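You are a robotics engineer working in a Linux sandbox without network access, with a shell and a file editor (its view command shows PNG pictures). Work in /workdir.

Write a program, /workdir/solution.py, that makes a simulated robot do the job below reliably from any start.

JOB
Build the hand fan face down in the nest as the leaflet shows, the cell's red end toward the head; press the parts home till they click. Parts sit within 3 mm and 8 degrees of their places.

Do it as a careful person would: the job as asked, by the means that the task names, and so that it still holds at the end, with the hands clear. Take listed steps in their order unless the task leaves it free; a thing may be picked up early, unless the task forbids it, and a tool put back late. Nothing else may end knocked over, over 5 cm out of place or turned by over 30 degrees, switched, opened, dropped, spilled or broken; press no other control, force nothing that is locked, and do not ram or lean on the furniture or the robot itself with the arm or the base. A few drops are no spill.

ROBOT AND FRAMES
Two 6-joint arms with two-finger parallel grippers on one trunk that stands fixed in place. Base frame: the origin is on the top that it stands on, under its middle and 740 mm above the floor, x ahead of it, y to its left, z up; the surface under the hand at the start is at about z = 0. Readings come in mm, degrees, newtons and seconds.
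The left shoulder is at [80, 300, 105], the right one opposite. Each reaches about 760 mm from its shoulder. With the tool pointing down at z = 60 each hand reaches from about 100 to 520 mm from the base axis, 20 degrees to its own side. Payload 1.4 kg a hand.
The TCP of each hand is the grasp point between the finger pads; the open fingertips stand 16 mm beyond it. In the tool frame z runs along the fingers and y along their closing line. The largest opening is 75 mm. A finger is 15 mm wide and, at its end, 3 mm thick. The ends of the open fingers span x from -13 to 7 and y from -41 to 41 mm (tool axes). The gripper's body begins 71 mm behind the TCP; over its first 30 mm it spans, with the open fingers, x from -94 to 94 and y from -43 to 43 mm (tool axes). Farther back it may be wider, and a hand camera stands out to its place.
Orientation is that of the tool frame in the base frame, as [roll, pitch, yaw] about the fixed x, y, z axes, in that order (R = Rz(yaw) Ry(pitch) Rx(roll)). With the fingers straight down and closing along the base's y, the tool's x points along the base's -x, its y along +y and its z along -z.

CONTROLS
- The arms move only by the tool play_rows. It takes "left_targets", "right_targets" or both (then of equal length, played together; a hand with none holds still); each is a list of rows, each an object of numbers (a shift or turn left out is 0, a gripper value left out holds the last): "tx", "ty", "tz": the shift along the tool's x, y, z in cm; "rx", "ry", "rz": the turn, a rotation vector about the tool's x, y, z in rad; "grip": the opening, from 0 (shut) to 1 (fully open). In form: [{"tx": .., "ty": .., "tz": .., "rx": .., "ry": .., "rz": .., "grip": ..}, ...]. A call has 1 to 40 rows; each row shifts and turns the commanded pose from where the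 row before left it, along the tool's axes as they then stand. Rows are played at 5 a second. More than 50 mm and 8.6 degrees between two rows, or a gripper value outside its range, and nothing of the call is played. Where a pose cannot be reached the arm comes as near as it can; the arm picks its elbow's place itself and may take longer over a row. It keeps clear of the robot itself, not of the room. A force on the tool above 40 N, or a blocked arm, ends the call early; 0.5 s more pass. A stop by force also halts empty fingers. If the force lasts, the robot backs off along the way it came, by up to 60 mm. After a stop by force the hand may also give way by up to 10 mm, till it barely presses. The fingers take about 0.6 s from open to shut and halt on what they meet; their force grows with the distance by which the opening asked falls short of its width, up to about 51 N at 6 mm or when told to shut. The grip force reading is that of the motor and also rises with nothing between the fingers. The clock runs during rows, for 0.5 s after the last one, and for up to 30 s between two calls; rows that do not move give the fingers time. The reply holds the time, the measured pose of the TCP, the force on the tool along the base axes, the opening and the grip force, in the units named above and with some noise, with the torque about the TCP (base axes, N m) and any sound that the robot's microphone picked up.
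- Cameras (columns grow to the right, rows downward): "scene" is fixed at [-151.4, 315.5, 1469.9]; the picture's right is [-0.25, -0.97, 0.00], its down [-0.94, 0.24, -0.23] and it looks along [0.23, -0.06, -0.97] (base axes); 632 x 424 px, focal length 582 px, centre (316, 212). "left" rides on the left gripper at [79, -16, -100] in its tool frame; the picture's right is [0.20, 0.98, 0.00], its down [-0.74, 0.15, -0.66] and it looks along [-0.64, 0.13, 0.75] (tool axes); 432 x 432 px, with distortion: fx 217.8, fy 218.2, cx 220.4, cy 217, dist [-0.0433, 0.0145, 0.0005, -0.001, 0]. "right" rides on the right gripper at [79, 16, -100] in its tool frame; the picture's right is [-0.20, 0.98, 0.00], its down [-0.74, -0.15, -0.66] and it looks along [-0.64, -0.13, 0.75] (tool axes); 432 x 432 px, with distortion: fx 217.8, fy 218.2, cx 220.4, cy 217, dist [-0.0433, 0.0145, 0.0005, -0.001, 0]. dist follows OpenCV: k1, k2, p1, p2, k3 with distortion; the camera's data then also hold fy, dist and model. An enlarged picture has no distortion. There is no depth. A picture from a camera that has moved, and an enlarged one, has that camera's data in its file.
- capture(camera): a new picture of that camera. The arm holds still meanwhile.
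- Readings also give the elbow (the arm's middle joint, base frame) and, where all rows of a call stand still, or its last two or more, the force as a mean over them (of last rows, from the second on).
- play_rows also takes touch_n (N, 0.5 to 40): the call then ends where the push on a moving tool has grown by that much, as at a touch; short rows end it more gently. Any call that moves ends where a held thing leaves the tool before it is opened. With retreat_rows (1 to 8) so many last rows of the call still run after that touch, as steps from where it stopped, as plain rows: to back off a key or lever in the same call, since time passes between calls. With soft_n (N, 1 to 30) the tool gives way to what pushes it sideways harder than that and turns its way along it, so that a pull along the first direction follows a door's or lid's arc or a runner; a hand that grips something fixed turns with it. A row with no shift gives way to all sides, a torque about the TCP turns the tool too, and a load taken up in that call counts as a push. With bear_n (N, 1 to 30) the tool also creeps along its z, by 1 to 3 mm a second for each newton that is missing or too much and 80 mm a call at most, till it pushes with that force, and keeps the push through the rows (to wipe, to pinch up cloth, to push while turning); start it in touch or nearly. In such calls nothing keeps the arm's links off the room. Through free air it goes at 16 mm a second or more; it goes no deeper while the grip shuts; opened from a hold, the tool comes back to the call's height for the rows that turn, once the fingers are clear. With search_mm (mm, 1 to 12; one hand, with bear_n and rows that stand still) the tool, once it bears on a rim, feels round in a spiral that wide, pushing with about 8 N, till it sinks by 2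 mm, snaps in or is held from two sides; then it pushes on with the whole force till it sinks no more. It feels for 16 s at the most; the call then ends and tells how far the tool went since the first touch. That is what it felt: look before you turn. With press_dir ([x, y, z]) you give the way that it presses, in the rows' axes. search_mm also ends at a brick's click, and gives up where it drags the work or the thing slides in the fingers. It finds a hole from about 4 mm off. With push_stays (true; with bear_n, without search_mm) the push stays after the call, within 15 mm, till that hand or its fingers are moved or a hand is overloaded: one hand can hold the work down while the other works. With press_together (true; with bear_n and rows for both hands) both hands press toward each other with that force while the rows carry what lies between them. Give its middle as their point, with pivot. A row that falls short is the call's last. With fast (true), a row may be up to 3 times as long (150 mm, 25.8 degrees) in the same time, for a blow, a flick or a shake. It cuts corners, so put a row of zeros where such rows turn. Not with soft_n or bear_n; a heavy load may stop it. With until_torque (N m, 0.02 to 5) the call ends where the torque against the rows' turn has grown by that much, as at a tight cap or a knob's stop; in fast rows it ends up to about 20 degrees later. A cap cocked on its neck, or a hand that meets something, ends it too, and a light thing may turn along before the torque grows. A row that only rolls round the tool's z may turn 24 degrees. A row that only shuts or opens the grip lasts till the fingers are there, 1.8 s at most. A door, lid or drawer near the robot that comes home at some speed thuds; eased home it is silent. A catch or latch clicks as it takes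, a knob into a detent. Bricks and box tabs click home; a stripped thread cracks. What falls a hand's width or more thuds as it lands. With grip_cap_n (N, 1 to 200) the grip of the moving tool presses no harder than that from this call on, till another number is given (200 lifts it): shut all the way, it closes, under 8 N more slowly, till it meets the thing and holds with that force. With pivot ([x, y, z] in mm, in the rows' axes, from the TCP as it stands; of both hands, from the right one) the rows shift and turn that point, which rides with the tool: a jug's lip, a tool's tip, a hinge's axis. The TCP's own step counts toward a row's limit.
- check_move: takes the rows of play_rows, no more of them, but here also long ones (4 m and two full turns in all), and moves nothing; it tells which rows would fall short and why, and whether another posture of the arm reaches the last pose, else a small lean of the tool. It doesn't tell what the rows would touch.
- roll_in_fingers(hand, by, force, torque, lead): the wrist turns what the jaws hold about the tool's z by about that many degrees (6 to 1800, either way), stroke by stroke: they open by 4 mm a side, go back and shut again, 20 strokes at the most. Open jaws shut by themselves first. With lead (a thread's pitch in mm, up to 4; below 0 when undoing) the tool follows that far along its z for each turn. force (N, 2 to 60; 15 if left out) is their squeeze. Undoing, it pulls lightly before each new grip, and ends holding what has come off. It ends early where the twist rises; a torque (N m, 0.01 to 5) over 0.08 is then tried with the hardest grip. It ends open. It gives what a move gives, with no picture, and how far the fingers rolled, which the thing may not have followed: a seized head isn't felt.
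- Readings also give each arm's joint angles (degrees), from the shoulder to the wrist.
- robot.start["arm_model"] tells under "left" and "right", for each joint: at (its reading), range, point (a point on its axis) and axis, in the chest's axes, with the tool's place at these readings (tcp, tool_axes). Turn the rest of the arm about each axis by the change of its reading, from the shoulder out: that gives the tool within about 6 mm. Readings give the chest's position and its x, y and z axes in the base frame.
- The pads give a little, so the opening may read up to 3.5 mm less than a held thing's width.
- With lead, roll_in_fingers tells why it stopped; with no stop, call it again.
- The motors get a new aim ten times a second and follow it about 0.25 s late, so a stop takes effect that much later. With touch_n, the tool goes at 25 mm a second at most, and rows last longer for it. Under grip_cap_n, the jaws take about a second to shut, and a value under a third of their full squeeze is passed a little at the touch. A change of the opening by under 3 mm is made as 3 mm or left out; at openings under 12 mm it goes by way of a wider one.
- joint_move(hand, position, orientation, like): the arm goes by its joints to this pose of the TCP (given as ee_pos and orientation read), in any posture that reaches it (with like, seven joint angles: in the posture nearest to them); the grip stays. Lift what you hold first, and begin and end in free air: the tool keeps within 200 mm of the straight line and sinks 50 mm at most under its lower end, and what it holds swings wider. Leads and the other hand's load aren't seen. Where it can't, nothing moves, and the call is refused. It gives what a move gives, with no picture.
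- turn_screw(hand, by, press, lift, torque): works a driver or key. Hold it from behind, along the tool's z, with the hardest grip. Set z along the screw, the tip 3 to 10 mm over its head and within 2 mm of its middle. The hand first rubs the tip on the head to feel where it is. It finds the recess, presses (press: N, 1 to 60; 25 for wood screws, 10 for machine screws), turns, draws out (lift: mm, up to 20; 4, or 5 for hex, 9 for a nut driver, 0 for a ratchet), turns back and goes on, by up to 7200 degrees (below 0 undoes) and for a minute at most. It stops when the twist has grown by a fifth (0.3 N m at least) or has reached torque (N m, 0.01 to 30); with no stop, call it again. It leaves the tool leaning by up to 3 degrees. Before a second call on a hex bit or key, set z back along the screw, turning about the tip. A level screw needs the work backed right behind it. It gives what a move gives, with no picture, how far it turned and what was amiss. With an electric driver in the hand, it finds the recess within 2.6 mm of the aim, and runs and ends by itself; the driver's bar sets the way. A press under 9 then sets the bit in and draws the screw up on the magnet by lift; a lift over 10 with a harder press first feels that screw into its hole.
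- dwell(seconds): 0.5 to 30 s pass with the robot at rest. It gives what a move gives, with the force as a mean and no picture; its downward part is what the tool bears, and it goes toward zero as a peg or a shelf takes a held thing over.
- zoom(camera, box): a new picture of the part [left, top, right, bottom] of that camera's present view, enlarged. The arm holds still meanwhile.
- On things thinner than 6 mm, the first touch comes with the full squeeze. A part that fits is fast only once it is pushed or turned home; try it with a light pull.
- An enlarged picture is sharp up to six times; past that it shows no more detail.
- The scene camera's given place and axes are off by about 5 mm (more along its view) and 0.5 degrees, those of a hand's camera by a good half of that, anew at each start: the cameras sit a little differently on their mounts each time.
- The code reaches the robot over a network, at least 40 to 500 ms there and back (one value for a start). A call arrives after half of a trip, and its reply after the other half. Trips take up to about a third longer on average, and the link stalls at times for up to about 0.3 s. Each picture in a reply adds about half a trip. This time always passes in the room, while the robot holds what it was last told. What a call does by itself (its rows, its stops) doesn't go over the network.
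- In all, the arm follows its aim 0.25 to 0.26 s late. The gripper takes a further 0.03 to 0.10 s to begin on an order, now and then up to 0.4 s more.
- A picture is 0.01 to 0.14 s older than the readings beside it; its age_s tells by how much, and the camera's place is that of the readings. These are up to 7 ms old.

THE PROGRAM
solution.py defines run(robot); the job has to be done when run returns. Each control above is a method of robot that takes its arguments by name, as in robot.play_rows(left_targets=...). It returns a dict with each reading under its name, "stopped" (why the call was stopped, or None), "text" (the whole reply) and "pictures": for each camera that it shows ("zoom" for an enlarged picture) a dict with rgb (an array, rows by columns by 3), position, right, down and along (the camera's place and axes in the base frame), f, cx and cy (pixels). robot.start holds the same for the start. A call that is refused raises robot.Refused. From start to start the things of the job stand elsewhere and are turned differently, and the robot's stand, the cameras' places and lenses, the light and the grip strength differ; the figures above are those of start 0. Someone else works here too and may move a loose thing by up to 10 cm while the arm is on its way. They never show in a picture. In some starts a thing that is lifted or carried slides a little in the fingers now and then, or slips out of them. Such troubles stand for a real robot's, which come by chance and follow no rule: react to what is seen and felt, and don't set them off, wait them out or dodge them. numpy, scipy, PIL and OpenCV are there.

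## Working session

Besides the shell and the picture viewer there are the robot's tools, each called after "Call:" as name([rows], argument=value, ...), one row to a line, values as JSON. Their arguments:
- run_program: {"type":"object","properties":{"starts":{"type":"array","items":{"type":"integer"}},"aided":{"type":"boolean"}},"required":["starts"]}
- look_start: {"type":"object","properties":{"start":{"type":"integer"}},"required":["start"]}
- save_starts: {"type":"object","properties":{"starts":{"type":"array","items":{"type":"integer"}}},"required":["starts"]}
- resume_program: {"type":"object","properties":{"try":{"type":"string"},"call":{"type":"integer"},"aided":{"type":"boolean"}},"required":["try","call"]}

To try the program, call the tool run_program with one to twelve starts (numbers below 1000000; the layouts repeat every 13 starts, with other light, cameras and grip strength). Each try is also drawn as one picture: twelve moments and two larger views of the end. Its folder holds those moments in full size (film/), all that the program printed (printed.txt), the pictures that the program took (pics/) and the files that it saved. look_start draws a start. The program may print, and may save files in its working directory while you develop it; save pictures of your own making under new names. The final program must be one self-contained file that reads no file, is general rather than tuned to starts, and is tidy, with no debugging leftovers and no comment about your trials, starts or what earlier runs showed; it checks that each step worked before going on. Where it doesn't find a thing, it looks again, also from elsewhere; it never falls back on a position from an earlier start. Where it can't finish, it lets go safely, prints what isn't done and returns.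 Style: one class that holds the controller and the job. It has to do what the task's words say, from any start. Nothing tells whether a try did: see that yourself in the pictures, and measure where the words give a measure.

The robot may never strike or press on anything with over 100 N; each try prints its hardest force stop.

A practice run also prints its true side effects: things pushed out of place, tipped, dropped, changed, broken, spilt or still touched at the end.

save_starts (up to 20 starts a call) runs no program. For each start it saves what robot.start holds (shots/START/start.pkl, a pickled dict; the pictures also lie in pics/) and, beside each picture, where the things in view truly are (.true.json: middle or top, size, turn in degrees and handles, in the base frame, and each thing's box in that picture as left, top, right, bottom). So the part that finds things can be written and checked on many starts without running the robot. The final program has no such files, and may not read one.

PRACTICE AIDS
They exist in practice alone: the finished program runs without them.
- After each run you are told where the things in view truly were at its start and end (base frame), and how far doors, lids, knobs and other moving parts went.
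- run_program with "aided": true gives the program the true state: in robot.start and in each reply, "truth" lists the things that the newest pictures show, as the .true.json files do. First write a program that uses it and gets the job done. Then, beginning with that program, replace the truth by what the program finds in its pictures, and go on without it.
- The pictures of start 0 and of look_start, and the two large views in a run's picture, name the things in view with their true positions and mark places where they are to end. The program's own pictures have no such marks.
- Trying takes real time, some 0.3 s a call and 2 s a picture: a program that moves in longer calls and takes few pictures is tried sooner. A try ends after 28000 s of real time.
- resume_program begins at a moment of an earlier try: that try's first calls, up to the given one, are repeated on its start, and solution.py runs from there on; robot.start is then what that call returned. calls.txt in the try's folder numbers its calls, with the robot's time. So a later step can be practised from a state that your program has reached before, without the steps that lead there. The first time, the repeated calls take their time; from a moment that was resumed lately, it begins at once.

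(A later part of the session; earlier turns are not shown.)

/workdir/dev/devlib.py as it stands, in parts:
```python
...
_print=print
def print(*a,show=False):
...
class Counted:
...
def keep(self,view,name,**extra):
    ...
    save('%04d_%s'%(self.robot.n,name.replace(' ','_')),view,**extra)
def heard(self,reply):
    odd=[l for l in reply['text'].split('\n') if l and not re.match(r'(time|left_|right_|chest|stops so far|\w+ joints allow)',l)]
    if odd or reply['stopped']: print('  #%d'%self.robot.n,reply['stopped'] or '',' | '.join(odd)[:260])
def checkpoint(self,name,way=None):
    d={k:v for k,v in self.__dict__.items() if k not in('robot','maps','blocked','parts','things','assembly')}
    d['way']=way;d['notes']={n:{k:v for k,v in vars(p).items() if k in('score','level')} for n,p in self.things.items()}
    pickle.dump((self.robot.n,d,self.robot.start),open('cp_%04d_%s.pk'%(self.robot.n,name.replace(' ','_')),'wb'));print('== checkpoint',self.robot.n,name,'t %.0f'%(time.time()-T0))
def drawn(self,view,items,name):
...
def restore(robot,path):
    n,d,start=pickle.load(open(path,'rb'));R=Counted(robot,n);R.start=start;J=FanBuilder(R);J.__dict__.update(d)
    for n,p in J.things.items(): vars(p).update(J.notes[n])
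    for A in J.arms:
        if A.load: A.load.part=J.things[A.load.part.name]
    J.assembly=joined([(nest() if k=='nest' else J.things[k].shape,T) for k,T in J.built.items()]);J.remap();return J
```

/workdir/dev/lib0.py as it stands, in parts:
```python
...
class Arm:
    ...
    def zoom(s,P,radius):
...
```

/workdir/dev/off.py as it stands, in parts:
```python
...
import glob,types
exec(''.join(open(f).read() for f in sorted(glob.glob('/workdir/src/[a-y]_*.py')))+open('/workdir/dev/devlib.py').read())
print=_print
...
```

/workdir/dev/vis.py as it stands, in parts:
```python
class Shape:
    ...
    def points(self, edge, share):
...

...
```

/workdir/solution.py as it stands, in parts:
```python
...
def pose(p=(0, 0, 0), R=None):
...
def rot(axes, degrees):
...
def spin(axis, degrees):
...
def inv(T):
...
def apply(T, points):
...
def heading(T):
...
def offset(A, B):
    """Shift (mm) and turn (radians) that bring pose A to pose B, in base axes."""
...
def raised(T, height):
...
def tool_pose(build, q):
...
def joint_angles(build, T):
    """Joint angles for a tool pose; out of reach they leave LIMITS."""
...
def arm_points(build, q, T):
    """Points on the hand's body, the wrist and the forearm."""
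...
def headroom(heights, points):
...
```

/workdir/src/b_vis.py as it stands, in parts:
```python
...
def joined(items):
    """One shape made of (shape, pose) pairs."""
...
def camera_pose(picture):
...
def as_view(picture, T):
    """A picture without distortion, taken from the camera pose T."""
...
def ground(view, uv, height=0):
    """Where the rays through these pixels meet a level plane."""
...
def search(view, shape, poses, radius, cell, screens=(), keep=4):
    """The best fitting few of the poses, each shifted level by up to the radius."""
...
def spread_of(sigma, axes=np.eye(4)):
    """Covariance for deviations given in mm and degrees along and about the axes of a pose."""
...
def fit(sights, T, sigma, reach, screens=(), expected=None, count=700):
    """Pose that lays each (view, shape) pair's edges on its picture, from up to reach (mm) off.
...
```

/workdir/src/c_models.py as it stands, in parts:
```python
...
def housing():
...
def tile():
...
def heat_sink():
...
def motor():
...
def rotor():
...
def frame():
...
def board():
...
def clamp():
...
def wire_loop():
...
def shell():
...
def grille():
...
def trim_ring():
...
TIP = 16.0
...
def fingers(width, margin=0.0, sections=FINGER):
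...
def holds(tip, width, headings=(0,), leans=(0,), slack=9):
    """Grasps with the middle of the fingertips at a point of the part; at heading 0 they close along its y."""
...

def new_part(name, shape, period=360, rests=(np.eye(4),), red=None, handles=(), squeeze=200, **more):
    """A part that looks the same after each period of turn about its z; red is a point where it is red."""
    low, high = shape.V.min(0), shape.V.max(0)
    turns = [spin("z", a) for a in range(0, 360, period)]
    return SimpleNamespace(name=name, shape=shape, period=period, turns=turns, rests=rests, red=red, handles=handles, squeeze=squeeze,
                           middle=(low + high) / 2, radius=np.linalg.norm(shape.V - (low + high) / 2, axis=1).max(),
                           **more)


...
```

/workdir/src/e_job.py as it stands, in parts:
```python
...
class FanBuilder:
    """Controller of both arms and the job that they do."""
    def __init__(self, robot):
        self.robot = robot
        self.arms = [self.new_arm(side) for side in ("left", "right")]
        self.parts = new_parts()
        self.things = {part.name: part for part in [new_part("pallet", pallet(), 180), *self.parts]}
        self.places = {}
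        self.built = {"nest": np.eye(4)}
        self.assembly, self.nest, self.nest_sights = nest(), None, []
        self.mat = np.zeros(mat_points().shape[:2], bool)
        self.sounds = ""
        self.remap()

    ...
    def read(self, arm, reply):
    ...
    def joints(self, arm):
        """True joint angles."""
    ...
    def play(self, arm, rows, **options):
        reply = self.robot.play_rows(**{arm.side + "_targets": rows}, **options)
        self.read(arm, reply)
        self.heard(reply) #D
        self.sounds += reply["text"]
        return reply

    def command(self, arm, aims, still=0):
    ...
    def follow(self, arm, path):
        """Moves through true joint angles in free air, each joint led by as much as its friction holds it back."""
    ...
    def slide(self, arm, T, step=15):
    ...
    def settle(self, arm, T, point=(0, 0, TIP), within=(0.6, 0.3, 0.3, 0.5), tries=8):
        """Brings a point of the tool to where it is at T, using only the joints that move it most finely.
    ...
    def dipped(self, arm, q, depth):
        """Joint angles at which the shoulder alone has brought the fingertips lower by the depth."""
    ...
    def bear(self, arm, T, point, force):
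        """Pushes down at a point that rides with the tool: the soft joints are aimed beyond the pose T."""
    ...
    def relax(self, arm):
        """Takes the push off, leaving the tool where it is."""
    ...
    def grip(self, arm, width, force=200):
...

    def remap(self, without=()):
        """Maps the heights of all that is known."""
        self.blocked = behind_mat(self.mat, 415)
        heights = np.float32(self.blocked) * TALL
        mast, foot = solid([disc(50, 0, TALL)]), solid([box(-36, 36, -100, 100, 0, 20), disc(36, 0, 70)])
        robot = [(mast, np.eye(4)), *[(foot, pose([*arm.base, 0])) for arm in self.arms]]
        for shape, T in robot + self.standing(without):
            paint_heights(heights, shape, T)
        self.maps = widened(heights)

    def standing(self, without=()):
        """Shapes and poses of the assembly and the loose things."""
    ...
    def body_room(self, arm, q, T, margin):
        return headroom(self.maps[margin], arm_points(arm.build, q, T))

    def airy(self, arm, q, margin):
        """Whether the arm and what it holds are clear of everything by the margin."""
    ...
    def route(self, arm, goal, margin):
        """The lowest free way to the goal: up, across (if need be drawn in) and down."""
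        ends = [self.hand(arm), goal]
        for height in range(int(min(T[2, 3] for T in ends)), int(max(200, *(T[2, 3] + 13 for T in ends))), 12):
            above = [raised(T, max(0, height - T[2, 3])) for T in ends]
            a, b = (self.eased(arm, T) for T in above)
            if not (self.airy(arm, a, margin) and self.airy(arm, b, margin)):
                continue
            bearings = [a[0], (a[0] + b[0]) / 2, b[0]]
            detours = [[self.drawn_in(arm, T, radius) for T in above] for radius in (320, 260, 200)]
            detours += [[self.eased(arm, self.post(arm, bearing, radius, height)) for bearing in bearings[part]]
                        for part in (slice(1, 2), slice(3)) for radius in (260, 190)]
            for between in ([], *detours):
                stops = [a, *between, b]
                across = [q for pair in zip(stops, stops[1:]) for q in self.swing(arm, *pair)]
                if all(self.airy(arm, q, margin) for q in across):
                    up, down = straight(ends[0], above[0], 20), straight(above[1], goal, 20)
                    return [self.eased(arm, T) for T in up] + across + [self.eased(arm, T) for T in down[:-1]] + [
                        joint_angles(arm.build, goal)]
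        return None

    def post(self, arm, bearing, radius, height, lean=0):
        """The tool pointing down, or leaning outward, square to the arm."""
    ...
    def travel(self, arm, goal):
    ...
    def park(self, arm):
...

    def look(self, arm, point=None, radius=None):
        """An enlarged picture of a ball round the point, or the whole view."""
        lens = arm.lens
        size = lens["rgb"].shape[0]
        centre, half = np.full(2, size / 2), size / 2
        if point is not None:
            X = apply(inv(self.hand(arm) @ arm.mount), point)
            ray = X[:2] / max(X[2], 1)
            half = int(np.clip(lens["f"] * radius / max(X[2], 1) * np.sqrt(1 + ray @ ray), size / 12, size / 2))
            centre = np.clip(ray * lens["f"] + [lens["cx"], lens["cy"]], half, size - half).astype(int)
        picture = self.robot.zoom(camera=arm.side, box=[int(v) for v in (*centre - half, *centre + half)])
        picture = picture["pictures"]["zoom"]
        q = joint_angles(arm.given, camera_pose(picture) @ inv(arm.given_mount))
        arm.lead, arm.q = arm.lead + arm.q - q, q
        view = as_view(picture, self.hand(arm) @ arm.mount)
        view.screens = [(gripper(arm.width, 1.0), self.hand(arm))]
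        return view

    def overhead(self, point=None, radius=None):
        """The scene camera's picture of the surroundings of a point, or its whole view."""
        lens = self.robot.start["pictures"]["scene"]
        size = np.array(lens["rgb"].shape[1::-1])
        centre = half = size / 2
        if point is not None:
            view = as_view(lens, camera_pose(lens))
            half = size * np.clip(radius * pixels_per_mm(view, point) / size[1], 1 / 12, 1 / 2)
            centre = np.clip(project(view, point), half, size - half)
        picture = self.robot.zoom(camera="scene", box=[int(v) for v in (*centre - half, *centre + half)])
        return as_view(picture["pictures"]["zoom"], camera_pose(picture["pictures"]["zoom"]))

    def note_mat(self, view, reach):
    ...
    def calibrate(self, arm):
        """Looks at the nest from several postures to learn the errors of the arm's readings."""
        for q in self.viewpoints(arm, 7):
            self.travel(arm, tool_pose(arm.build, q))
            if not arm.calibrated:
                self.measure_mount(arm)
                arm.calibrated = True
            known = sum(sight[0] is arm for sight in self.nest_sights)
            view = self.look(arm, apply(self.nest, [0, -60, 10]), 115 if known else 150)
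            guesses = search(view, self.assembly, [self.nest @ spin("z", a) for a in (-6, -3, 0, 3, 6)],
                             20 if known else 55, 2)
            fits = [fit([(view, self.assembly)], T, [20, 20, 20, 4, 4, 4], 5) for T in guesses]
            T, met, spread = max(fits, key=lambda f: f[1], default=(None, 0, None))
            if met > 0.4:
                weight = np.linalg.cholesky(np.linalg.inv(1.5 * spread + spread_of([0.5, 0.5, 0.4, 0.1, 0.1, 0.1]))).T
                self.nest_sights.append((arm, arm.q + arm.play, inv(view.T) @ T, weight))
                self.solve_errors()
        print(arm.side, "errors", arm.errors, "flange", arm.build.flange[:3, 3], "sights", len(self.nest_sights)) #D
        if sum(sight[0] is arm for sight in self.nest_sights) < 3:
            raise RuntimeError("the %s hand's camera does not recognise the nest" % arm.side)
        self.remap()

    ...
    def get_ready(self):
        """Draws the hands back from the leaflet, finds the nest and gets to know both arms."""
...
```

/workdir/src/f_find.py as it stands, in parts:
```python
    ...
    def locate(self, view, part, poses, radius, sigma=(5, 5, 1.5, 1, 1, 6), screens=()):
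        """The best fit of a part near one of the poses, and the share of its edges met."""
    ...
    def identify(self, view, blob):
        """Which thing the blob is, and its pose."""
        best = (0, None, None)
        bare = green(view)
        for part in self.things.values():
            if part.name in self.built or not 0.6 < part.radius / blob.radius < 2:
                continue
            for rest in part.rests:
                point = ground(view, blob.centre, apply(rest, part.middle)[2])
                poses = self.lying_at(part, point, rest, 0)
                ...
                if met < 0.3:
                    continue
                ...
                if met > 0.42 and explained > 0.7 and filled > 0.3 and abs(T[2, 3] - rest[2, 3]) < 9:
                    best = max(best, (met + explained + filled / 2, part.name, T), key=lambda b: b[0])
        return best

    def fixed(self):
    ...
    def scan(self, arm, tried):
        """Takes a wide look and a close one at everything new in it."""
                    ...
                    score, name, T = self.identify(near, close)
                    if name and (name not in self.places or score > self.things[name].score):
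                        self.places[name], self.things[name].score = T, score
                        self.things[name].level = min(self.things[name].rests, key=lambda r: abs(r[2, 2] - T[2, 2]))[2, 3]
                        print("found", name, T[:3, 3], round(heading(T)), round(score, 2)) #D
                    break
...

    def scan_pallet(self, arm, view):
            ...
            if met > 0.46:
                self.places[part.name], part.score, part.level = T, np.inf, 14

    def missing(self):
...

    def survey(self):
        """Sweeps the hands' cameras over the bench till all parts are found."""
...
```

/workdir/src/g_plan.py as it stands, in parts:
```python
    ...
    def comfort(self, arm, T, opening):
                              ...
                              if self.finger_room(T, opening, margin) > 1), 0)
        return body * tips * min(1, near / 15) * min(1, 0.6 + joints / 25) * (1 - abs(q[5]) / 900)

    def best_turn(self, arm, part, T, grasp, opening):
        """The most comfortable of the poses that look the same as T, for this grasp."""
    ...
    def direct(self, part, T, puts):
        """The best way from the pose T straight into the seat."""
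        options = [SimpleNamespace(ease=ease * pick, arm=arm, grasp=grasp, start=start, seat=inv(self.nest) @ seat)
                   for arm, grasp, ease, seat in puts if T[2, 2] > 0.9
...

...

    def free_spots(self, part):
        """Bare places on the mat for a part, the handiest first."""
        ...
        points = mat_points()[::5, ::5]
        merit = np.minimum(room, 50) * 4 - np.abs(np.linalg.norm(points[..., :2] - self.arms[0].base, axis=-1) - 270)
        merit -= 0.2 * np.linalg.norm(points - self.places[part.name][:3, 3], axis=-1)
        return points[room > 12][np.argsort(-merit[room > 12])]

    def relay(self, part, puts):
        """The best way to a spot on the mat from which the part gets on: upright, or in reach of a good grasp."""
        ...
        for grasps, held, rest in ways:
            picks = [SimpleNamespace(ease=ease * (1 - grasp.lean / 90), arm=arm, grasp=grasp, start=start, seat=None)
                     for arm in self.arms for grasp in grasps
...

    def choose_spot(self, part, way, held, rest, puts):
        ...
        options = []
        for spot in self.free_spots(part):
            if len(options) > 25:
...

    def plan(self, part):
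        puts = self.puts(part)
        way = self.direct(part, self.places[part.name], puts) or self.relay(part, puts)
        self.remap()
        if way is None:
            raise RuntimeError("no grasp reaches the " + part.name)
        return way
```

```bash
cd /workdir
cp -r src tmp/src_ctx3
python3 - <<'E'
import re
def sub(p,a,b,n=1):
    s=open(p).read();assert s.count(a)>=1,(p,a);open(p,'w').write(s.replace(a,b) if n==0 else s.replace(a,b,n))
# vision helper
open('src/b_vis.py','a').write('''

def best_fit(view, shape, guesses, *args, **more):
    """The best of the fits that begin at the guesses."""
    return max((fit([(view, shape)], T, *args, **more) for T in guesses), key=lambda f: f[1], default=(None, 0, None))
''')
# parts table
s=open('src/c_models.py').read()
s=s[:s.index('def new_part(')]+'''def new_part(name, shape, period=360, **more):
    """A thing that looks the same after each period of turn about its z.

    host, seat: the nest or the earlier part that takes it, and its place there. entries: heights above the seat
    at which it meets its guides. catch: height at which it waits to be clicked home. short: height at which the
    fingers have to let go. grasps: holds to fit it with. handles: more holds to move it with. presses: where
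    fingertips push it home. squeeze: grip force (N). rests: how it can lie. red: a point where it is red."""
    low, high = shape.V.min(0), shape.V.max(0)
    usual = dict(catch=0, short=0, handles=[], squeeze=200, rests=[np.eye(4)], red=None, near=None)
    return SimpleNamespace(name=name, shape=shape, period=period, turns=[spin("z", a) for a in range(0, 360, period)],
                           middle=(low + high) / 2, radius=np.linalg.norm(shape.V - (low + high) / 2, axis=1).max(),
                           **{**usual, **more})


def new_parts():
    along, across, any_way = (0, 180), (90, 270), range(0, 360, 30)
    square, round_ = 90, 15
    return [
        new_part("front housing", housing(), host="nest", seat=(0, 0, 10), entries=[7],
                 grasps=holds((0, 0, 12), 59, (60, 75, 90, 105, 120, 240, 255, 270, 285, 300), (0, 15, -15), 14),
                 presses=[holds((0, 0, 26), 55.5, (70, 90, 110, 250, 270, 290))]),
        new_part("cooler tile", tile(), square, host="front housing", seat=(0, 0, 6.25), entries=[5.7], short=3.5,
                 grasps=holds((0, 0, 1.3), 20), presses=[holds((0, 0, 4), 0)]),
        new_part("heat sink", heat_sink(), square, host="front housing", seat=(0, 0, 10.25), entries=[2], catch=0.7,
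                 grasps=holds((0, 0, 3.5), 20), presses=[holds((0, 0, 9), 15, (0, 30, 60))]),
        new_part("motor", motor(), round_, host="heat sink", seat=(0, 0, 3), entries=[6], catch=2,
                 rests=[np.eye(4), pose([0, 0, 7.47]) @ spin("x", 90)],
                 grasps=holds((0, 0, 7.5), 15), presses=[holds((0, 0, 13), 6)]),
        new_part("rotor", rotor(), 72, host="motor", seat=(0, 0, 14), entries=[7], catch=2,
                 grasps=holds((0, 0, 13.3), 18, (0, 18, 36, 54)), presses=[holds((0, 0, 16.6), 0, (0, 36))]),
        new_part("frame", frame(), host="nest", seat=(0, 0, 23), entries=[10, 4.5], catch=1,
                 grasps=holds((0, -55, 6), 34, across, (0, 15, -15)), handles=holds((0, -85, 6), 34, across),
                 presses=[holds((0, 0, 17), 47, (60, 90, 120, 240, 270, 300))]),
        new_part("driver board", board(), host="frame", seat=(0, -40.6, 8.6), entries=[6.5], catch=1.5,
                 red=(-9.9, 0, 4.45), presses=[holds((0, 0, 9.2), 0, any_way)],
                 grasps=holds((0, 0, 5.3), 11.6, across, slack=7) + holds((0, 0, 4), 11.6, along, slack=7)),
        new_part("cell", cell(), host="frame", seat=(0, -86.7, 2), entries=[13.3], catch=2, short=3.5,
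                 red=(0, 25.5, 18), grasps=holds((0, 0, 6.5), 18, across), presses=[holds((0, 0, 18), 0, any_way)],
                 handles=holds((0, -22, 4), 18, across) + holds((0, 21, 4), 18, across)),
        new_part("cell clamp", clamp(), 180, host="frame", seat=(0, -85.3, 9.84), entries=[3.5], catch=1,
                 grasps=holds((0, 0, 5), 25, [90]), handles=holds((0, 0, 6), 14.2),
                 presses=[holds((0, 0, 11.4), 0, any_way)]),
        new_part("wire loop", wire_loop(), host="frame", seat=(0, -141.2, 8.5), entries=[4], catch=1,
                 grasps=holds((0, 1, -0.5), 28.6, across), presses=[holds((0, 6, 3.5), 23, across)]),
        new_part("back shell", shell(), host="frame", seat=(0, 0, 13), entries=[14.5, 5], catch=2.4, squeeze=12,
                 rests=[pose([0, 0, 14.7]) @ spin("x", 6.3)],
                 grasps=holds((0, -66, 2), 33.8, [90], (0, -15)) + holds((0, -48, 2), 33.8, [270], (0, 15, -15)),
                 presses=[holds((0, 0, 31), 55.5, any_way), holds((0, -85, 11.65), 15, any_way)]),
        new_part("grille", grille(), round_, host="back shell", seat=(0, 0, 24.3), entries=[7],
                 grasps=holds((0, 0, 6.5), 14), presses=[holds((0, 0, 13), 0)]),
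        new_part("trim ring", trim_ring(), round_, host="back shell", seat=(0, 0, 27.4), entries=[4], catch=1.5,
                 squeeze=20, grasps=holds((0, 0, 5), 59, slack=14), presses=[holds((0, 0, 11), 52)])]
'''
open('src/c_models.py','w').write(s)

p='src/e_job.py'
sub(p,'''        self.sounds = ""
''','''        self.clicks = 0
        self.failed = []
''')
sub(p,'''        self.sounds += reply["text"]
        return reply
''','''        self.listen(reply)
        if arm.load and arm.width < arm.load.width / 2:
            part, arm.load = arm.load.part, None
            self.forget(part, self.hand(arm)[:3, 3])
            raise RuntimeError("the %s slipped out of the fingers" % part.name)
        return reply

    def listen(self, reply):
        """Counts the catches that take and those that let go again."""
        for line in reply["text"].splitlines():
            if line.startswith("heard"):
                self.clicks += line.count("snap") + line.count("click") - line.count("pop")
''')
sub(p,'''        return headroom(self.maps[margin], arm_points(arm.build, q, T))
''','''        points = arm_points(arm.build, q, T)
        from_other_arm = np.linalg.norm(points[:, :2] - arm.base * [1, -1], axis=1).min() - 60 - margin
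        return min(headroom(self.maps[margin], points), from_other_arm)
''')
sub(p,'''        """The lowest free way to the goal: up, across (if need be drawn in) and down."""
        ends = [self.hand(arm), goal]
        for height in range(int(min(T[2, 3] for T in ends)), int(max(200, *(T[2, 3] + 13 for T in ends))), 12):
''','''        """A free way to the goal: up, across (if need be drawn in) and down.

        A load is carried low. An empty hand stays above any loose part, wherever that may lie by now."""
        ends = [self.hand(arm), goal]
        low, high = sorted(int(T[2, 3]) for T in ends)
        far = np.linalg.norm(offset(*ends)[:2]) > 40
        for height in range(max(low, 80 * (far and not arm.load)), max(200, high + 13), 12):
''')
sub(p,'''        picture = self.robot.zoom(camera=arm.side, box=[int(v) for v in (*centre - half, *centre + half)])
        picture = picture["pictures"]["zoom"]
''','''        picture = self.zoom(arm.side, centre, half)
''')
sub(p,'''        picture = self.robot.zoom(camera="scene", box=[int(v) for v in (*centre - half, *centre + half)])
        return as_view(picture["pictures"]["zoom"], camera_pose(picture["pictures"]["zoom"]))
''','''        picture = self.zoom("scene", centre, half)
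        return as_view(picture, camera_pose(picture))
''')
sub(p,'''    def look(self, arm, point=None, radius=None):''','''    def zoom(self, camera, centre, half):
        reply = self.robot.zoom(camera=camera, box=[int(v) for v in (*centre - half, *centre + half)])
        self.heard(reply, True) #D
        self.listen(reply)
        return reply["pictures"]["zoom"]

    def look(self, arm, point=None, radius=None):''')
sub(p,'''            fits = [fit([(view, self.assembly)], T, [20, 20, 20, 4, 4, 4], 5) for T in guesses]
            T, met, spread = max(fits, key=lambda f: f[1], default=(None, 0, None))
''','''            T, met, spread = best_fit(view, self.assembly, guesses, [20, 20, 20, 4, 4, 4], 5)
''')
sub('dev/devlib.py',"def heard(self,reply):\n","def heard(self,reply,only=False):\n    if only and 'heard' not in reply['text']: return\n")
sub('dev/devlib.py',"('score','level')","('score','near')")

p='src/f_find.py'
sub(p,'''                        self.places[name], self.things[name].score = T, score
                        self.things[name].level = min(self.things[name].rests, key=lambda r: abs(r[2, 2] - T[2, 2]))[2, 3]
''','''                        self.places[name], self.things[name].score = T, score
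''')
sub(p,'''(name not in self.places or score > self.things[name].score)''','''(name not in self.places or score > self.things[name].score - 0.15)''')
sub(p,'''                    best = max(best, (met + explained + filled / 2, part.name, T), key=lambda b: b[0])
''','''                    T = at_height(view, part, T, rest[2, 3])
                    best = max(best, (met + explained + filled / 2, part.name, T), key=lambda b: b[0])
''')
sub(p,'''self.places[part.name], part.score, part.level = T, np.inf, 14''','''self.places[part.name], part.score = at_height(near, part, T, 14), 2''')
s=open(p).read()
s=s[:s.index('    def survey(self):')]+'''    def survey(self, thorough=False):
        """Sweeps the hands' cameras over the bench till all parts are found."""
        tried = []
        for arm in self.arms:
            bearings = np.arange(-60, 101, 26) * arm.outward
            posts = [self.post(arm, b, 170, 150) for b in bearings]
            for T in posts + [self.post(arm, b, 250, 220, 24) for b in bearings[::-1]]:
                if not (self.missing() or thorough and arm is self.arms[0]):
                    return
                if self.airy(arm, joint_angles(arm.build, T), 12):
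                    self.travel(arm, T)
                    self.scan(arm, tried)

    def forget(self, part, point):
        """Notes that a part has to be sought again, beginning at the point."""
        part.near = point
        gone = [part.name]
        if point[2] > 10 and "pallet" in self.places and part.name in self.places:
            gone += [name for name, T in self.places.items() if name == "pallet" or abs(T[2, 3] - 14) < 0.1]
        self.places = {name: T for name, T in self.places.items() if name not in gone}

    def seek(self, part):
        """Looks for a part round where it last was, then all over the bench."""
        tried = []
        if part.near is not None:
            arm = min(self.arms, key=lambda arm: np.linalg.norm(arm.base - part.near[:2]) + 150 * arm.parked)
            reach = np.linalg.norm(arm.base - part.near[:2])
            for aside in (0, 70, -70):
                bearing = self.bearing(arm, part.near) + np.degrees(aside / max(reach, 150))
                for T in (self.post(arm, bearing, np.clip(reach, 170, 330), 150),
                          self.post(arm, bearing, np.clip(reach - 80, 200, 340), 220, 24)):
                    if part.name not in self.places and self.airy(arm, joint_angles(arm.build, T), 12):
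                        self.travel(arm, T)
                        self.scan(arm, tried)
        if part.name not in self.places:
            self.survey()
        if part.name not in self.places:
            raise RuntimeError("the %s is not to be seen" % part.name)
'''
open(p,'w').write(s)
open('src/b_vis.py','a').write('''

def at_height(view, part, T, height):
    """The pose T moved along the line of sight till it has the given height."""
    ray = apply(T, part.middle) - view.T[:3, 3]
    return pose(ray * (height - T[2, 3]) / ray[2]) @ T
''')

p='src/g_plan.py'
sub(p,'''        return body * tips * min(1, near / 15)''','''        failures = sum(np.abs(offset(T, F) * [1, 1, 1, 40, 40, 40]).max() < 10 for F in self.failed)
        return 0.5 ** failures * body * tips * min(1, near / 15)''')
sub(p,'''SimpleNamespace(ease=ease * pick, arm=arm, grasp=grasp, start=start, seat=inv(self.nest) @ seat)''','''SimpleNamespace(ease=ease * pick, part=part, arm=arm, grasp=grasp, start=start,
                                   seat=inv(self.nest) @ seat)''')
sub(p,'''SimpleNamespace(ease=ease * (1 - grasp.lean / 90), arm=arm, grasp=grasp, start=start, seat=None)''','''SimpleNamespace(ease=ease * (1 - grasp.lean / 90), part=part, arm=arm, grasp=grasp, start=start,
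                                     seat=None)''')
sub(p,'''    def free_spots(self, part):''','''    def free_spots(self, part, origin):''')
sub(p,'''        merit = np.minimum(room, 50) * 4 - np.abs(np.linalg.norm(points[..., :2] - self.arms[0].base, axis=-1) - 270)
        merit -= 0.2 * np.linalg.norm(points - self.places[part.name][:3, 3], axis=-1)
''','''        merit = np.minimum(room, 40) * 6 - np.abs(np.linalg.norm(points[..., :2] - self.arms[0].base, axis=-1) - 260)
        merit -= 0.3 * sum(np.linalg.norm(points - T[:3, 3], axis=-1) for T in (origin, self.nest))
''')
sub(p,"self.free_spots(part):","self.free_spots(part, way.start):")
sub(p,'''        way = self.direct(part, self.places[part.name], puts) or self.relay(part, puts)
''','''        way = self.direct(part, self.places[part.name], puts)
        if way is None or way.ease < 0.12:
            way = self.relay(part, puts) or way
''')
E
cat > src/h_move.py <<'E'

    # ------------------------------------------------------------ taking and setting down

    def sight(self, arm, part, T):
        """The pose of a loose part in a close look, if it still lies about at T."""
        view = self.look(arm, apply(T, part.middle), part.radius + 14)
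        self.keep(view, "sight " + part.name) #D
        poses = [pose(T[:3, 3] + [0, 0, h], rot("z", a) @ T[:3, :3]) for a in (-4, 0, 4) for h in (-2, 1, 4)]
        seen, met = self.locate(view, part, poses, 12, (4, 4, 2, 0.5, 0.5, 4), self.fixed())
        if met < 0.38:
            print("  sight failed", met) #D
            return None
        expected = pose([*seen[:2, 3], T[2, 3]], rot("z", heading(seen @ inv(T))) @ T[:3, :3])
        free = seen[2, 3] - T[2, 3] #D
        seen, met, _ = fit([(view, part.shape)], seen, (4, 4, 1.2, 0.5, 0.5, 4), 0.4, self.fixed(), expected)
        print("  sight", offset(T, seen) * [1, 1, 1, 57, 57, 57], met, "r", np.linalg.norm(seen[:2, 3] - arm.base), "free z", free) #D
        return seen

    def regard(self, load, view, sigma):
        """Updates the pose of the held part from a picture, allowing for its having slid in the fingers."""
        shape, hand = load.part.shape, self.hand(load.arm)
        expected, cell = hand @ load.pose, max(0.5, 1.3 * shape.gleam)
        guesses = [expected] + search(view, shape, [expected], 3, cell, keep=2)
        T, met, _ = best_fit(view, shape, guesses, spread_of(sigma, hand), 0.6, expected=expected)
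        slides = [hand @ pose([0, 0, TIP + z]) @ spin("y", a) @ pose([0, 0, -TIP]) @ load.pose
                  for z in (-3, 0, 3, 6) for a in range(-18, 19, 6)]
        slid, better, _ = best_fit(view, shape, search(view, shape, slides, 9, cell),
                                   spread_of((3, 1, 3, 2, 6, 2), hand), 0.8)
        before, first = load.pose, met #D
        if better > max(met + 0.08, 0.42):
            T, met = slid, better
        if met > 0.33:
            load.pose = inv(hand) @ T
        print("  in hand", offset(before, load.pose) * [1, 1, 1, 57, 57, 57], first, better, "SLID" if met > first else "") #D

    def look_at_load(self, load, more):
        return self.look(load.arm, apply(self.hand(load.arm) @ load.pose, load.part.middle), load.part.radius + more)

    def depth_of(self, way, T):
        """How far the fingertips reach below the top of the part at T."""
        return apply(T, way.part.shape.V)[:, 2].max() - apply(T @ way.grasp.pose, [0, 0, TIP])[2] + way.grasp.lean / 9

    def pick(self, way):
        """Goes to a loose part, takes a close look and takes it."""
        arm, part = way.arm, way.part
        self.failed.append(way.start @ way.grasp.pose)
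        self.grip(arm, way.grasp.opening)
        self.travel(arm, raised(way.start @ way.grasp.pose, self.depth_of(way, way.start) + 18))
        seen = self.sight(arm, part, way.start)
        if seen is None:
            self.forget(part, way.start[:3, 3])
            raise RuntimeError("the %s is no longer where it was" % part.name)
        self.take(way, seen, 22)
        self.failed.pop()

    def take(self, way, T, lift):
        """Lowers the open fingers round the part at T, grips it and lifts it."""
        arm, part, grasp = way.arm, way.part, way.grasp
        goal = T @ grasp.pose
        above = raised(goal, self.depth_of(way, T) + 3)
        self.slide(arm, above)
        self.settle(arm, above, within=(2, 0.7, 0.7, 1.5), tries=3)
        self.slide(arm, raised(goal, 1), 6)
        self.settle(arm, goal, within=(0.35, 0.6, 0.6, 2), tries=5)
        before = self.hand(arm)
        there = np.linalg.norm(offset(goal, before)[:3]) < 3
        if there:
            self.grip(arm, 0, part.squeeze)
        print("  grip", arm.width, grasp.width, "off", offset(goal, before)[:3], offset(goal, self.hand(arm))[:3]) #D
        if not (there and -5 < arm.width - grasp.width < 2):
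            self.let_go(arm, grasp.opening, above[2, 3] - goal[2, 3] + 15)
            self.forget(part, T[:3, 3])
            raise RuntimeError("the fingers missed the " + part.name)
        way.pose, way.width = inv(before) @ T, arm.width
        way.pose[1, 3] = inv(grasp.pose)[1, 3]
        arm.load = way
        self.places.pop(part.name, None)
        self.remap()
        self.slide(arm, raised(self.hand(arm), lift), 8)
        view = self.look_at_load(way, 8)
        self.keep(view, "held " + part.name) #D
        self.regard(way, view, (0.6, 0.3, 0.5, 1, 2, 2))

    def let_go(self, arm, width, rise):
        arm.load = None
        self.grip(arm, width)
        self.slide(arm, raised(self.hand(arm), rise), 8)

    def set_down(self, load):
        arm, part = load.arm, load.part
        self.travel(arm, raised(load.low @ inv(load.pose), 18))
        self.regard(load, self.look_at_load(load, 8), (0.15, 0.1, 0.15, 0.3, 0.5, 0.5))
        goal = load.low @ inv(load.pose)
        self.slide(arm, raised(goal, 1.5), 5)
        self.follow(arm, [self.dipped(arm, self.joints(arm), self.hand(arm)[2, 3] - goal[2, 3] + 0.8)])
        self.relax(arm)
        self.places[part.name] = load.rest
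        self.let_go(arm, load.grasp.opening + 4, 30)
        self.remap()

    # ------------------------------------------------------------ fitting parts in

    def nest_in(self, view, screens):
        """The nest's pose as this picture shows it, which takes out what is left of the arm's errors."""
        middle = pose(apply(inv(self.nest), ground(view, view.size / 2, 30)))
        shape = joined([(self.assembly, inv(middle))])
        expected = self.nest @ middle
        guesses = [expected] + search(view, shape, [raised(expected, h) for h in (-2, 0, 2)], 5, 0.7, screens, keep=2)
        T, met, _ = best_fit(view, shape, guesses, [1.5, 1.5, 1, 0.25, 0.25, 0.4], 1, screens, expected, 2500)
        print("  nest", offset(expected, T) * [1, 1, 1, 57, 57, 57], met) #D
        return T @ inv(middle)

    def lower_in(self, load, aside):
        """One try at lowering the held part into its seat; gives the height above the seat that it came to."""
        arm, part = load.arm, load.part

        def above(height):
            return raised(seat, height) @ inv(load.pose)

        def gap():
            return (inv(seat) @ self.hand(arm) @ load.pose)[:3, 3]

        view = self.look_at_load(load, 28)
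        self.keep(view, "hover " + part.name) #D
        self.regard(load, view, (0.15, 0.1, 0.15, 0.3, 0.5, 0.5))
        nest = self.nest_in(view, [(part.shape, self.hand(arm) @ load.pose)])
        self.drawn(view, [(self.assembly, nest), (part.shape, self.hand(arm) @ load.pose)], "hover " + part.name) #D
        seat, end = nest @ load.seat @ pose([*aside, 0]), max(part.short, part.catch - 0.5)
        for entry in part.entries:
            start = tool_pose(arm.build, self.dipped(arm, joint_angles(arm.build, above(entry - 0.5)), -2.5))
            self.slide(arm, start, 5)
            self.settle(arm, start, load.pose[:3, 3])
            first = gap() #D
            self.follow(arm, [self.dipped(arm, self.joints(arm), gap()[2] - max(entry - 2.5, end))])
            print("  start", first, "dipped", gap()) #D
        if gap()[2] > end + 1.5:
            self.slide(arm, above(end), 3)
            print("  slid", gap()) #D
        if not part.short:
            self.bear(arm, above(end), load.pose[:3, 3], 2)
        print("  lowered", gap(), arm.force) #D
        height = gap()[2]
        self.relax(arm)
        return height

    def insert(self, load):
        """Brings the held part into its seat, as deep as it goes lightly, and lets go."""
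        arm, part = load.arm, load.part
        self.travel(arm, raised(self.nest @ load.seat, part.entries[0] + 9) @ inv(load.pose))
        self.checkpoint("over " + part.name) #D
        for n, aside in enumerate([(0, 0), (0, 0), (0, -0.7), (0, 0.7), (0.7, 0), (-0.7, 0)]):
            if n:
                self.slide(arm, raised(self.hand(arm), part.entries[0] + 7 - height), 5)
            height = self.lower_in(load, aside)
            if height < max(part.short + 1.5, part.catch) + 1 + 0.2 * n or self.clicks > self.clicks_due():
                break
        self.let_go(arm, load.grasp.width + 6, self.depth_of(load, np.eye(4)) + 10)

    def clicks_due(self):
        return sum(part.catch > 0 for part in self.parts if part.name in self.built)

    def inspect(self, arm, part, seat):
        """Poses, as the arm sees them now, of a seat and of the part that should be in it (None if not seen)."""
        view = self.look(arm, apply(self.nest @ seat, part.middle), part.radius + 25)
        nest = self.nest_in(view, [(part.shape, self.nest @ seat)])
        seat, screens, cell = nest @ seat, [(self.assembly, nest)], max(0.5, 1.3 * part.shape.gleam)
        T, met, _ = best_fit(view, part.shape, [raised(seat, height) for height in (0, 2, 4)],
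                             [0.4, 0.4, 3, 2, 2, 2], 1, screens, seat)
        lean = min(15, 300 / part.radius)
        askew = [raised(seat, height) @ spin("xy", tilt) for height in (3, 7)
                 for tilt in ((0, 0), (lean, 0), (-lean, 0), (0, lean), (0, -lean))]
        other, better, _ = best_fit(view, part.shape, search(view, part.shape, askew, 8, cell, screens),
                                    [3, 3, 3, 8, 8, 6], 1, screens)
        first = met #D
        if better > max(met + 0.08, 0.42):
            T, met = other, better
        self.keep(view, "placed " + part.name) #D
        self.drawn(view, [(self.assembly, nest), (part.shape, T)], "placed " + part.name) #D
        print("  placed", offset(np.eye(4), inv(seat) @ T) * [1, 1, 1, 57, 57, 57], first, better, "ASKEW" if met > first else "") #D
        return seat, T if met > 0.27 else None

    def poise(self, arm, part, seat, presses):
        """Brings the fingertips over a part, ready to press it; gives their pose in the seat's frame."""
        self.remap(without=("nest",))
        _, T, hold = max(((*self.best_turn(arm, part, self.nest @ seat, hold, hold.width), hold) for hold in presses),
                         key=lambda o: o[0] - np.linalg.norm(offset(self.hand(arm), o[1] @ o[2].pose)[3:]) / 20)
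        self.remap(also=[(part.shape, raised(self.nest @ seat, 4))])
        self.travel(arm, raised(T @ hold.pose, 18))
        self.grip(arm, hold.width)
        return inv(self.nest @ seat) @ T @ hold.pose

    def push(self, arm, goal, most):
        """Presses with the fingertips, harder and harder till it clicks or the force is at its most."""
        self.slide(arm, raised(goal, 5), 5)
        self.settle(arm, raised(goal, 5), within=(1, 0.5, 0.5, 2))
        self.slide(arm, goal, 3)
        for force in range(4, most + 1, 5):
            if not self.bear(arm, goal, (0, 0, TIP), force) or self.clicks > self.clicks_due():
                break
        print("  push", force, offset(goal, self.hand(arm))[:3], arm.force) #D
        self.relax(arm)
        self.slide(arm, raised(self.hand(arm), 18), 8)

    def drive_home(self, way):
        """Checks the part in its seat and presses it till it clicks; gives its pose in the nest, if it is home.

        A part that will not go home is taken out again."""
        arm, part = way.arm, way.part
        for n in range(4):
            press = self.poise(arm, part, way.seat, part.presses[n % len(part.presses)])
            seat, T = self.inspect(arm, part, way.seat)
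            clicked = self.clicks > self.clicks_due()
            if T is None:
                break
            miss = offset(np.eye(4), inv(seat) @ T)
            aside, height, tilt = np.linalg.norm(miss[:2]), miss[2], np.degrees(np.linalg.norm(miss[3:5]))
            down = aside < 1 and abs(height) < 1.3 and tilt < 4
            if clicked or down and (not part.catch or n == 3):
                return way.seat @ spin("z", np.degrees(miss[5]))
            if aside > 2.5 or tilt > 20 or n == 3:
                self.grip(arm, way.grasp.width + 6)
                self.take(way, T, part.entries[0] + 10)
                return None
            self.push(arm, seat @ pose(miss[:3]) @ press, (29 if n else 24) if part.catch else 9)
            if self.clicks > self.clicks_due():
                return way.seat @ spin("z", np.degrees(miss[5]))
        self.forget(part, seat[:3, 3])
        raise RuntimeError("the %s is not in its seat" % part.name)

    def advance(self, part):
        """Takes the part a stage further: to a better spot on the mat, or home."""
        way = next((arm.load for arm in self.arms if arm.load), None)
        if way is None:
            if part.name not in self.places:
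                self.seek(part)
            way = self.plan(part)
            print("plan", part.name, way.arm.side, "direct" if way.seat is not None else "relay", round(way.ease, 2), way.grasp.lean) #D
            self.pick(way)
        if way.seat is None:
            self.set_down(way)
            return
        self.insert(way)
        home = self.drive_home(way)
        if home is not None:
            self.built[part.name] = home
            self.assembly = joined([(self.assembly, np.eye(4)), (part.shape, home)])
            self.clicks, self.failed = self.clicks_due(), []
        self.remap()

    def build_in(self, part):
        trouble = "the %s does not go home" % part.name
        for _ in range(8):
            try:
                self.advance(part)
            except (RuntimeError, self.robot.Refused) as error:
                trouble = error
                print("TROUBLE", error) #D
                self.checkpoint("trouble") #D
                self.remap()
            if part.name in self.built:
                self.checkpoint("built " + part.name) #D
                return
        raise RuntimeError(trouble)

    # ------------------------------------------------------------ the whole job

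    def withdraw(self, arm):
        """Sets down what the hand still holds and takes the hand out of the way."""
        load = arm.load
        if load:
            rest = load.part.rests[0]
            load.rest = load.low = pose(self.free_spots(load.part, self.hand(arm))[0]) @ spin(
                "z", heading(self.hand(arm) @ load.pose)) @ rest
            self.set_down(load)
        if not arm.parked:
            self.park(arm)

    def run(self):
        try:
            self.get_ready()
            self.checkpoint("ready") #D
            self.survey(thorough=True)
            self.checkpoint("surveyed") #D
            for part in self.parts:
                self.build_in(part)
        except (RuntimeError, self.robot.Refused) as error:
            print("Stopped: %s." % error)
        for arm in self.arms:
            try:
                self.withdraw(arm)
            except (RuntimeError, self.robot.Refused) as error:
                print("The %s hand is not clear: %s." % (arm.side, error))
        left = [part.name for part in self.parts if part.name not in self.built]
        print("Not built in: %s." % ", ".join(left) if left else "The fan is built.")
E
cat > src/z_run.py <<'E'


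def run(robot):
    FanBuilder(robot).run()
E
python3 - <<'E'
p='src/e_job.py';s=open(p).read()
s=s.replace("def remap(self, without=()):","def remap(self, without=(), also=()):").replace("for shape, T in robot + self.standing(without):","for shape, T in [*robot, *self.standing(without), *also]:")
open(p,'w').write(s)
E
cat > dev/full.py <<'E'
def run(robot):
    J=FanBuilder(Counted(robot))
    try: J.run()
    except Exception:
        import traceback;print(traceback.format_exc());_print('CRASH')
    _print(len(J.built)-1,'built')
E
cat > dev/res.sh <<'X'
#!/bin/sh
# res.sh checkpoint.pk nparts [python line] : resume body building the next nparts
cat > /workdir/tmp/body.py <<Y
def run(robot):
    J=restore(robot,'$(realpath $1)')
    $3
    for part in [p for p in J.parts if p.name not in J.built][:$2]:
        J.build_in(part)
Y
/workdir/mk tmp/body.py
X
python3 - <<'E'
p='/workdir/dev/devlib.py';s=open(p).read()
s=s.replace("if A.load: A.load.part=J.things[A.load.part.name]","if A.load: A.load.part=J.things[A.load.part.name]")
open(p,'w').write(s)
E
./mk dev/full.py; python3 -m pyflakes solution.py 2>/dev/null | head
```

```text
built
```

```bash
cd /workdir && ls && wc -l src/* dev/* && cat mk
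```

```text
__pycache__
dev
mk
pics
runs
shots
solution.py
src
start0
tmp
   144 src/a_geo.py
   255 src/b_vis.py
   187 src/c_models.py
   155 src/d_arm.py
   400 src/e_job.py
   155 src/f_find.py
   111 src/g_plan.py
   294 src/h_move.py
     4 src/z_run.py
    48 dev/devlib.py
     6 dev/full.py
   105 dev/geo.py
    95 dev/lib0.py
   114 dev/m.py
     7 dev/off.py
    10 dev/res.sh
    35 dev/t1.py
    69 dev/t2.py
    23 dev/t3.py
    68 dev/t4.py
    66 dev/tools.py
   177 dev/vis.py
  2528 total
#!/bin/sh
# mk body.py : dev build (with #D lines, devlib, body).  mk : final build
cd /workdir
if [ -n "$1" ]; then cat src/[a-y]_*.py dev/devlib.py $1 > solution.py; else cat src/[a-z]_*.py | grep -v '#D$' > solution.py; fi
python3 -m py_compile solution.py && echo built
```

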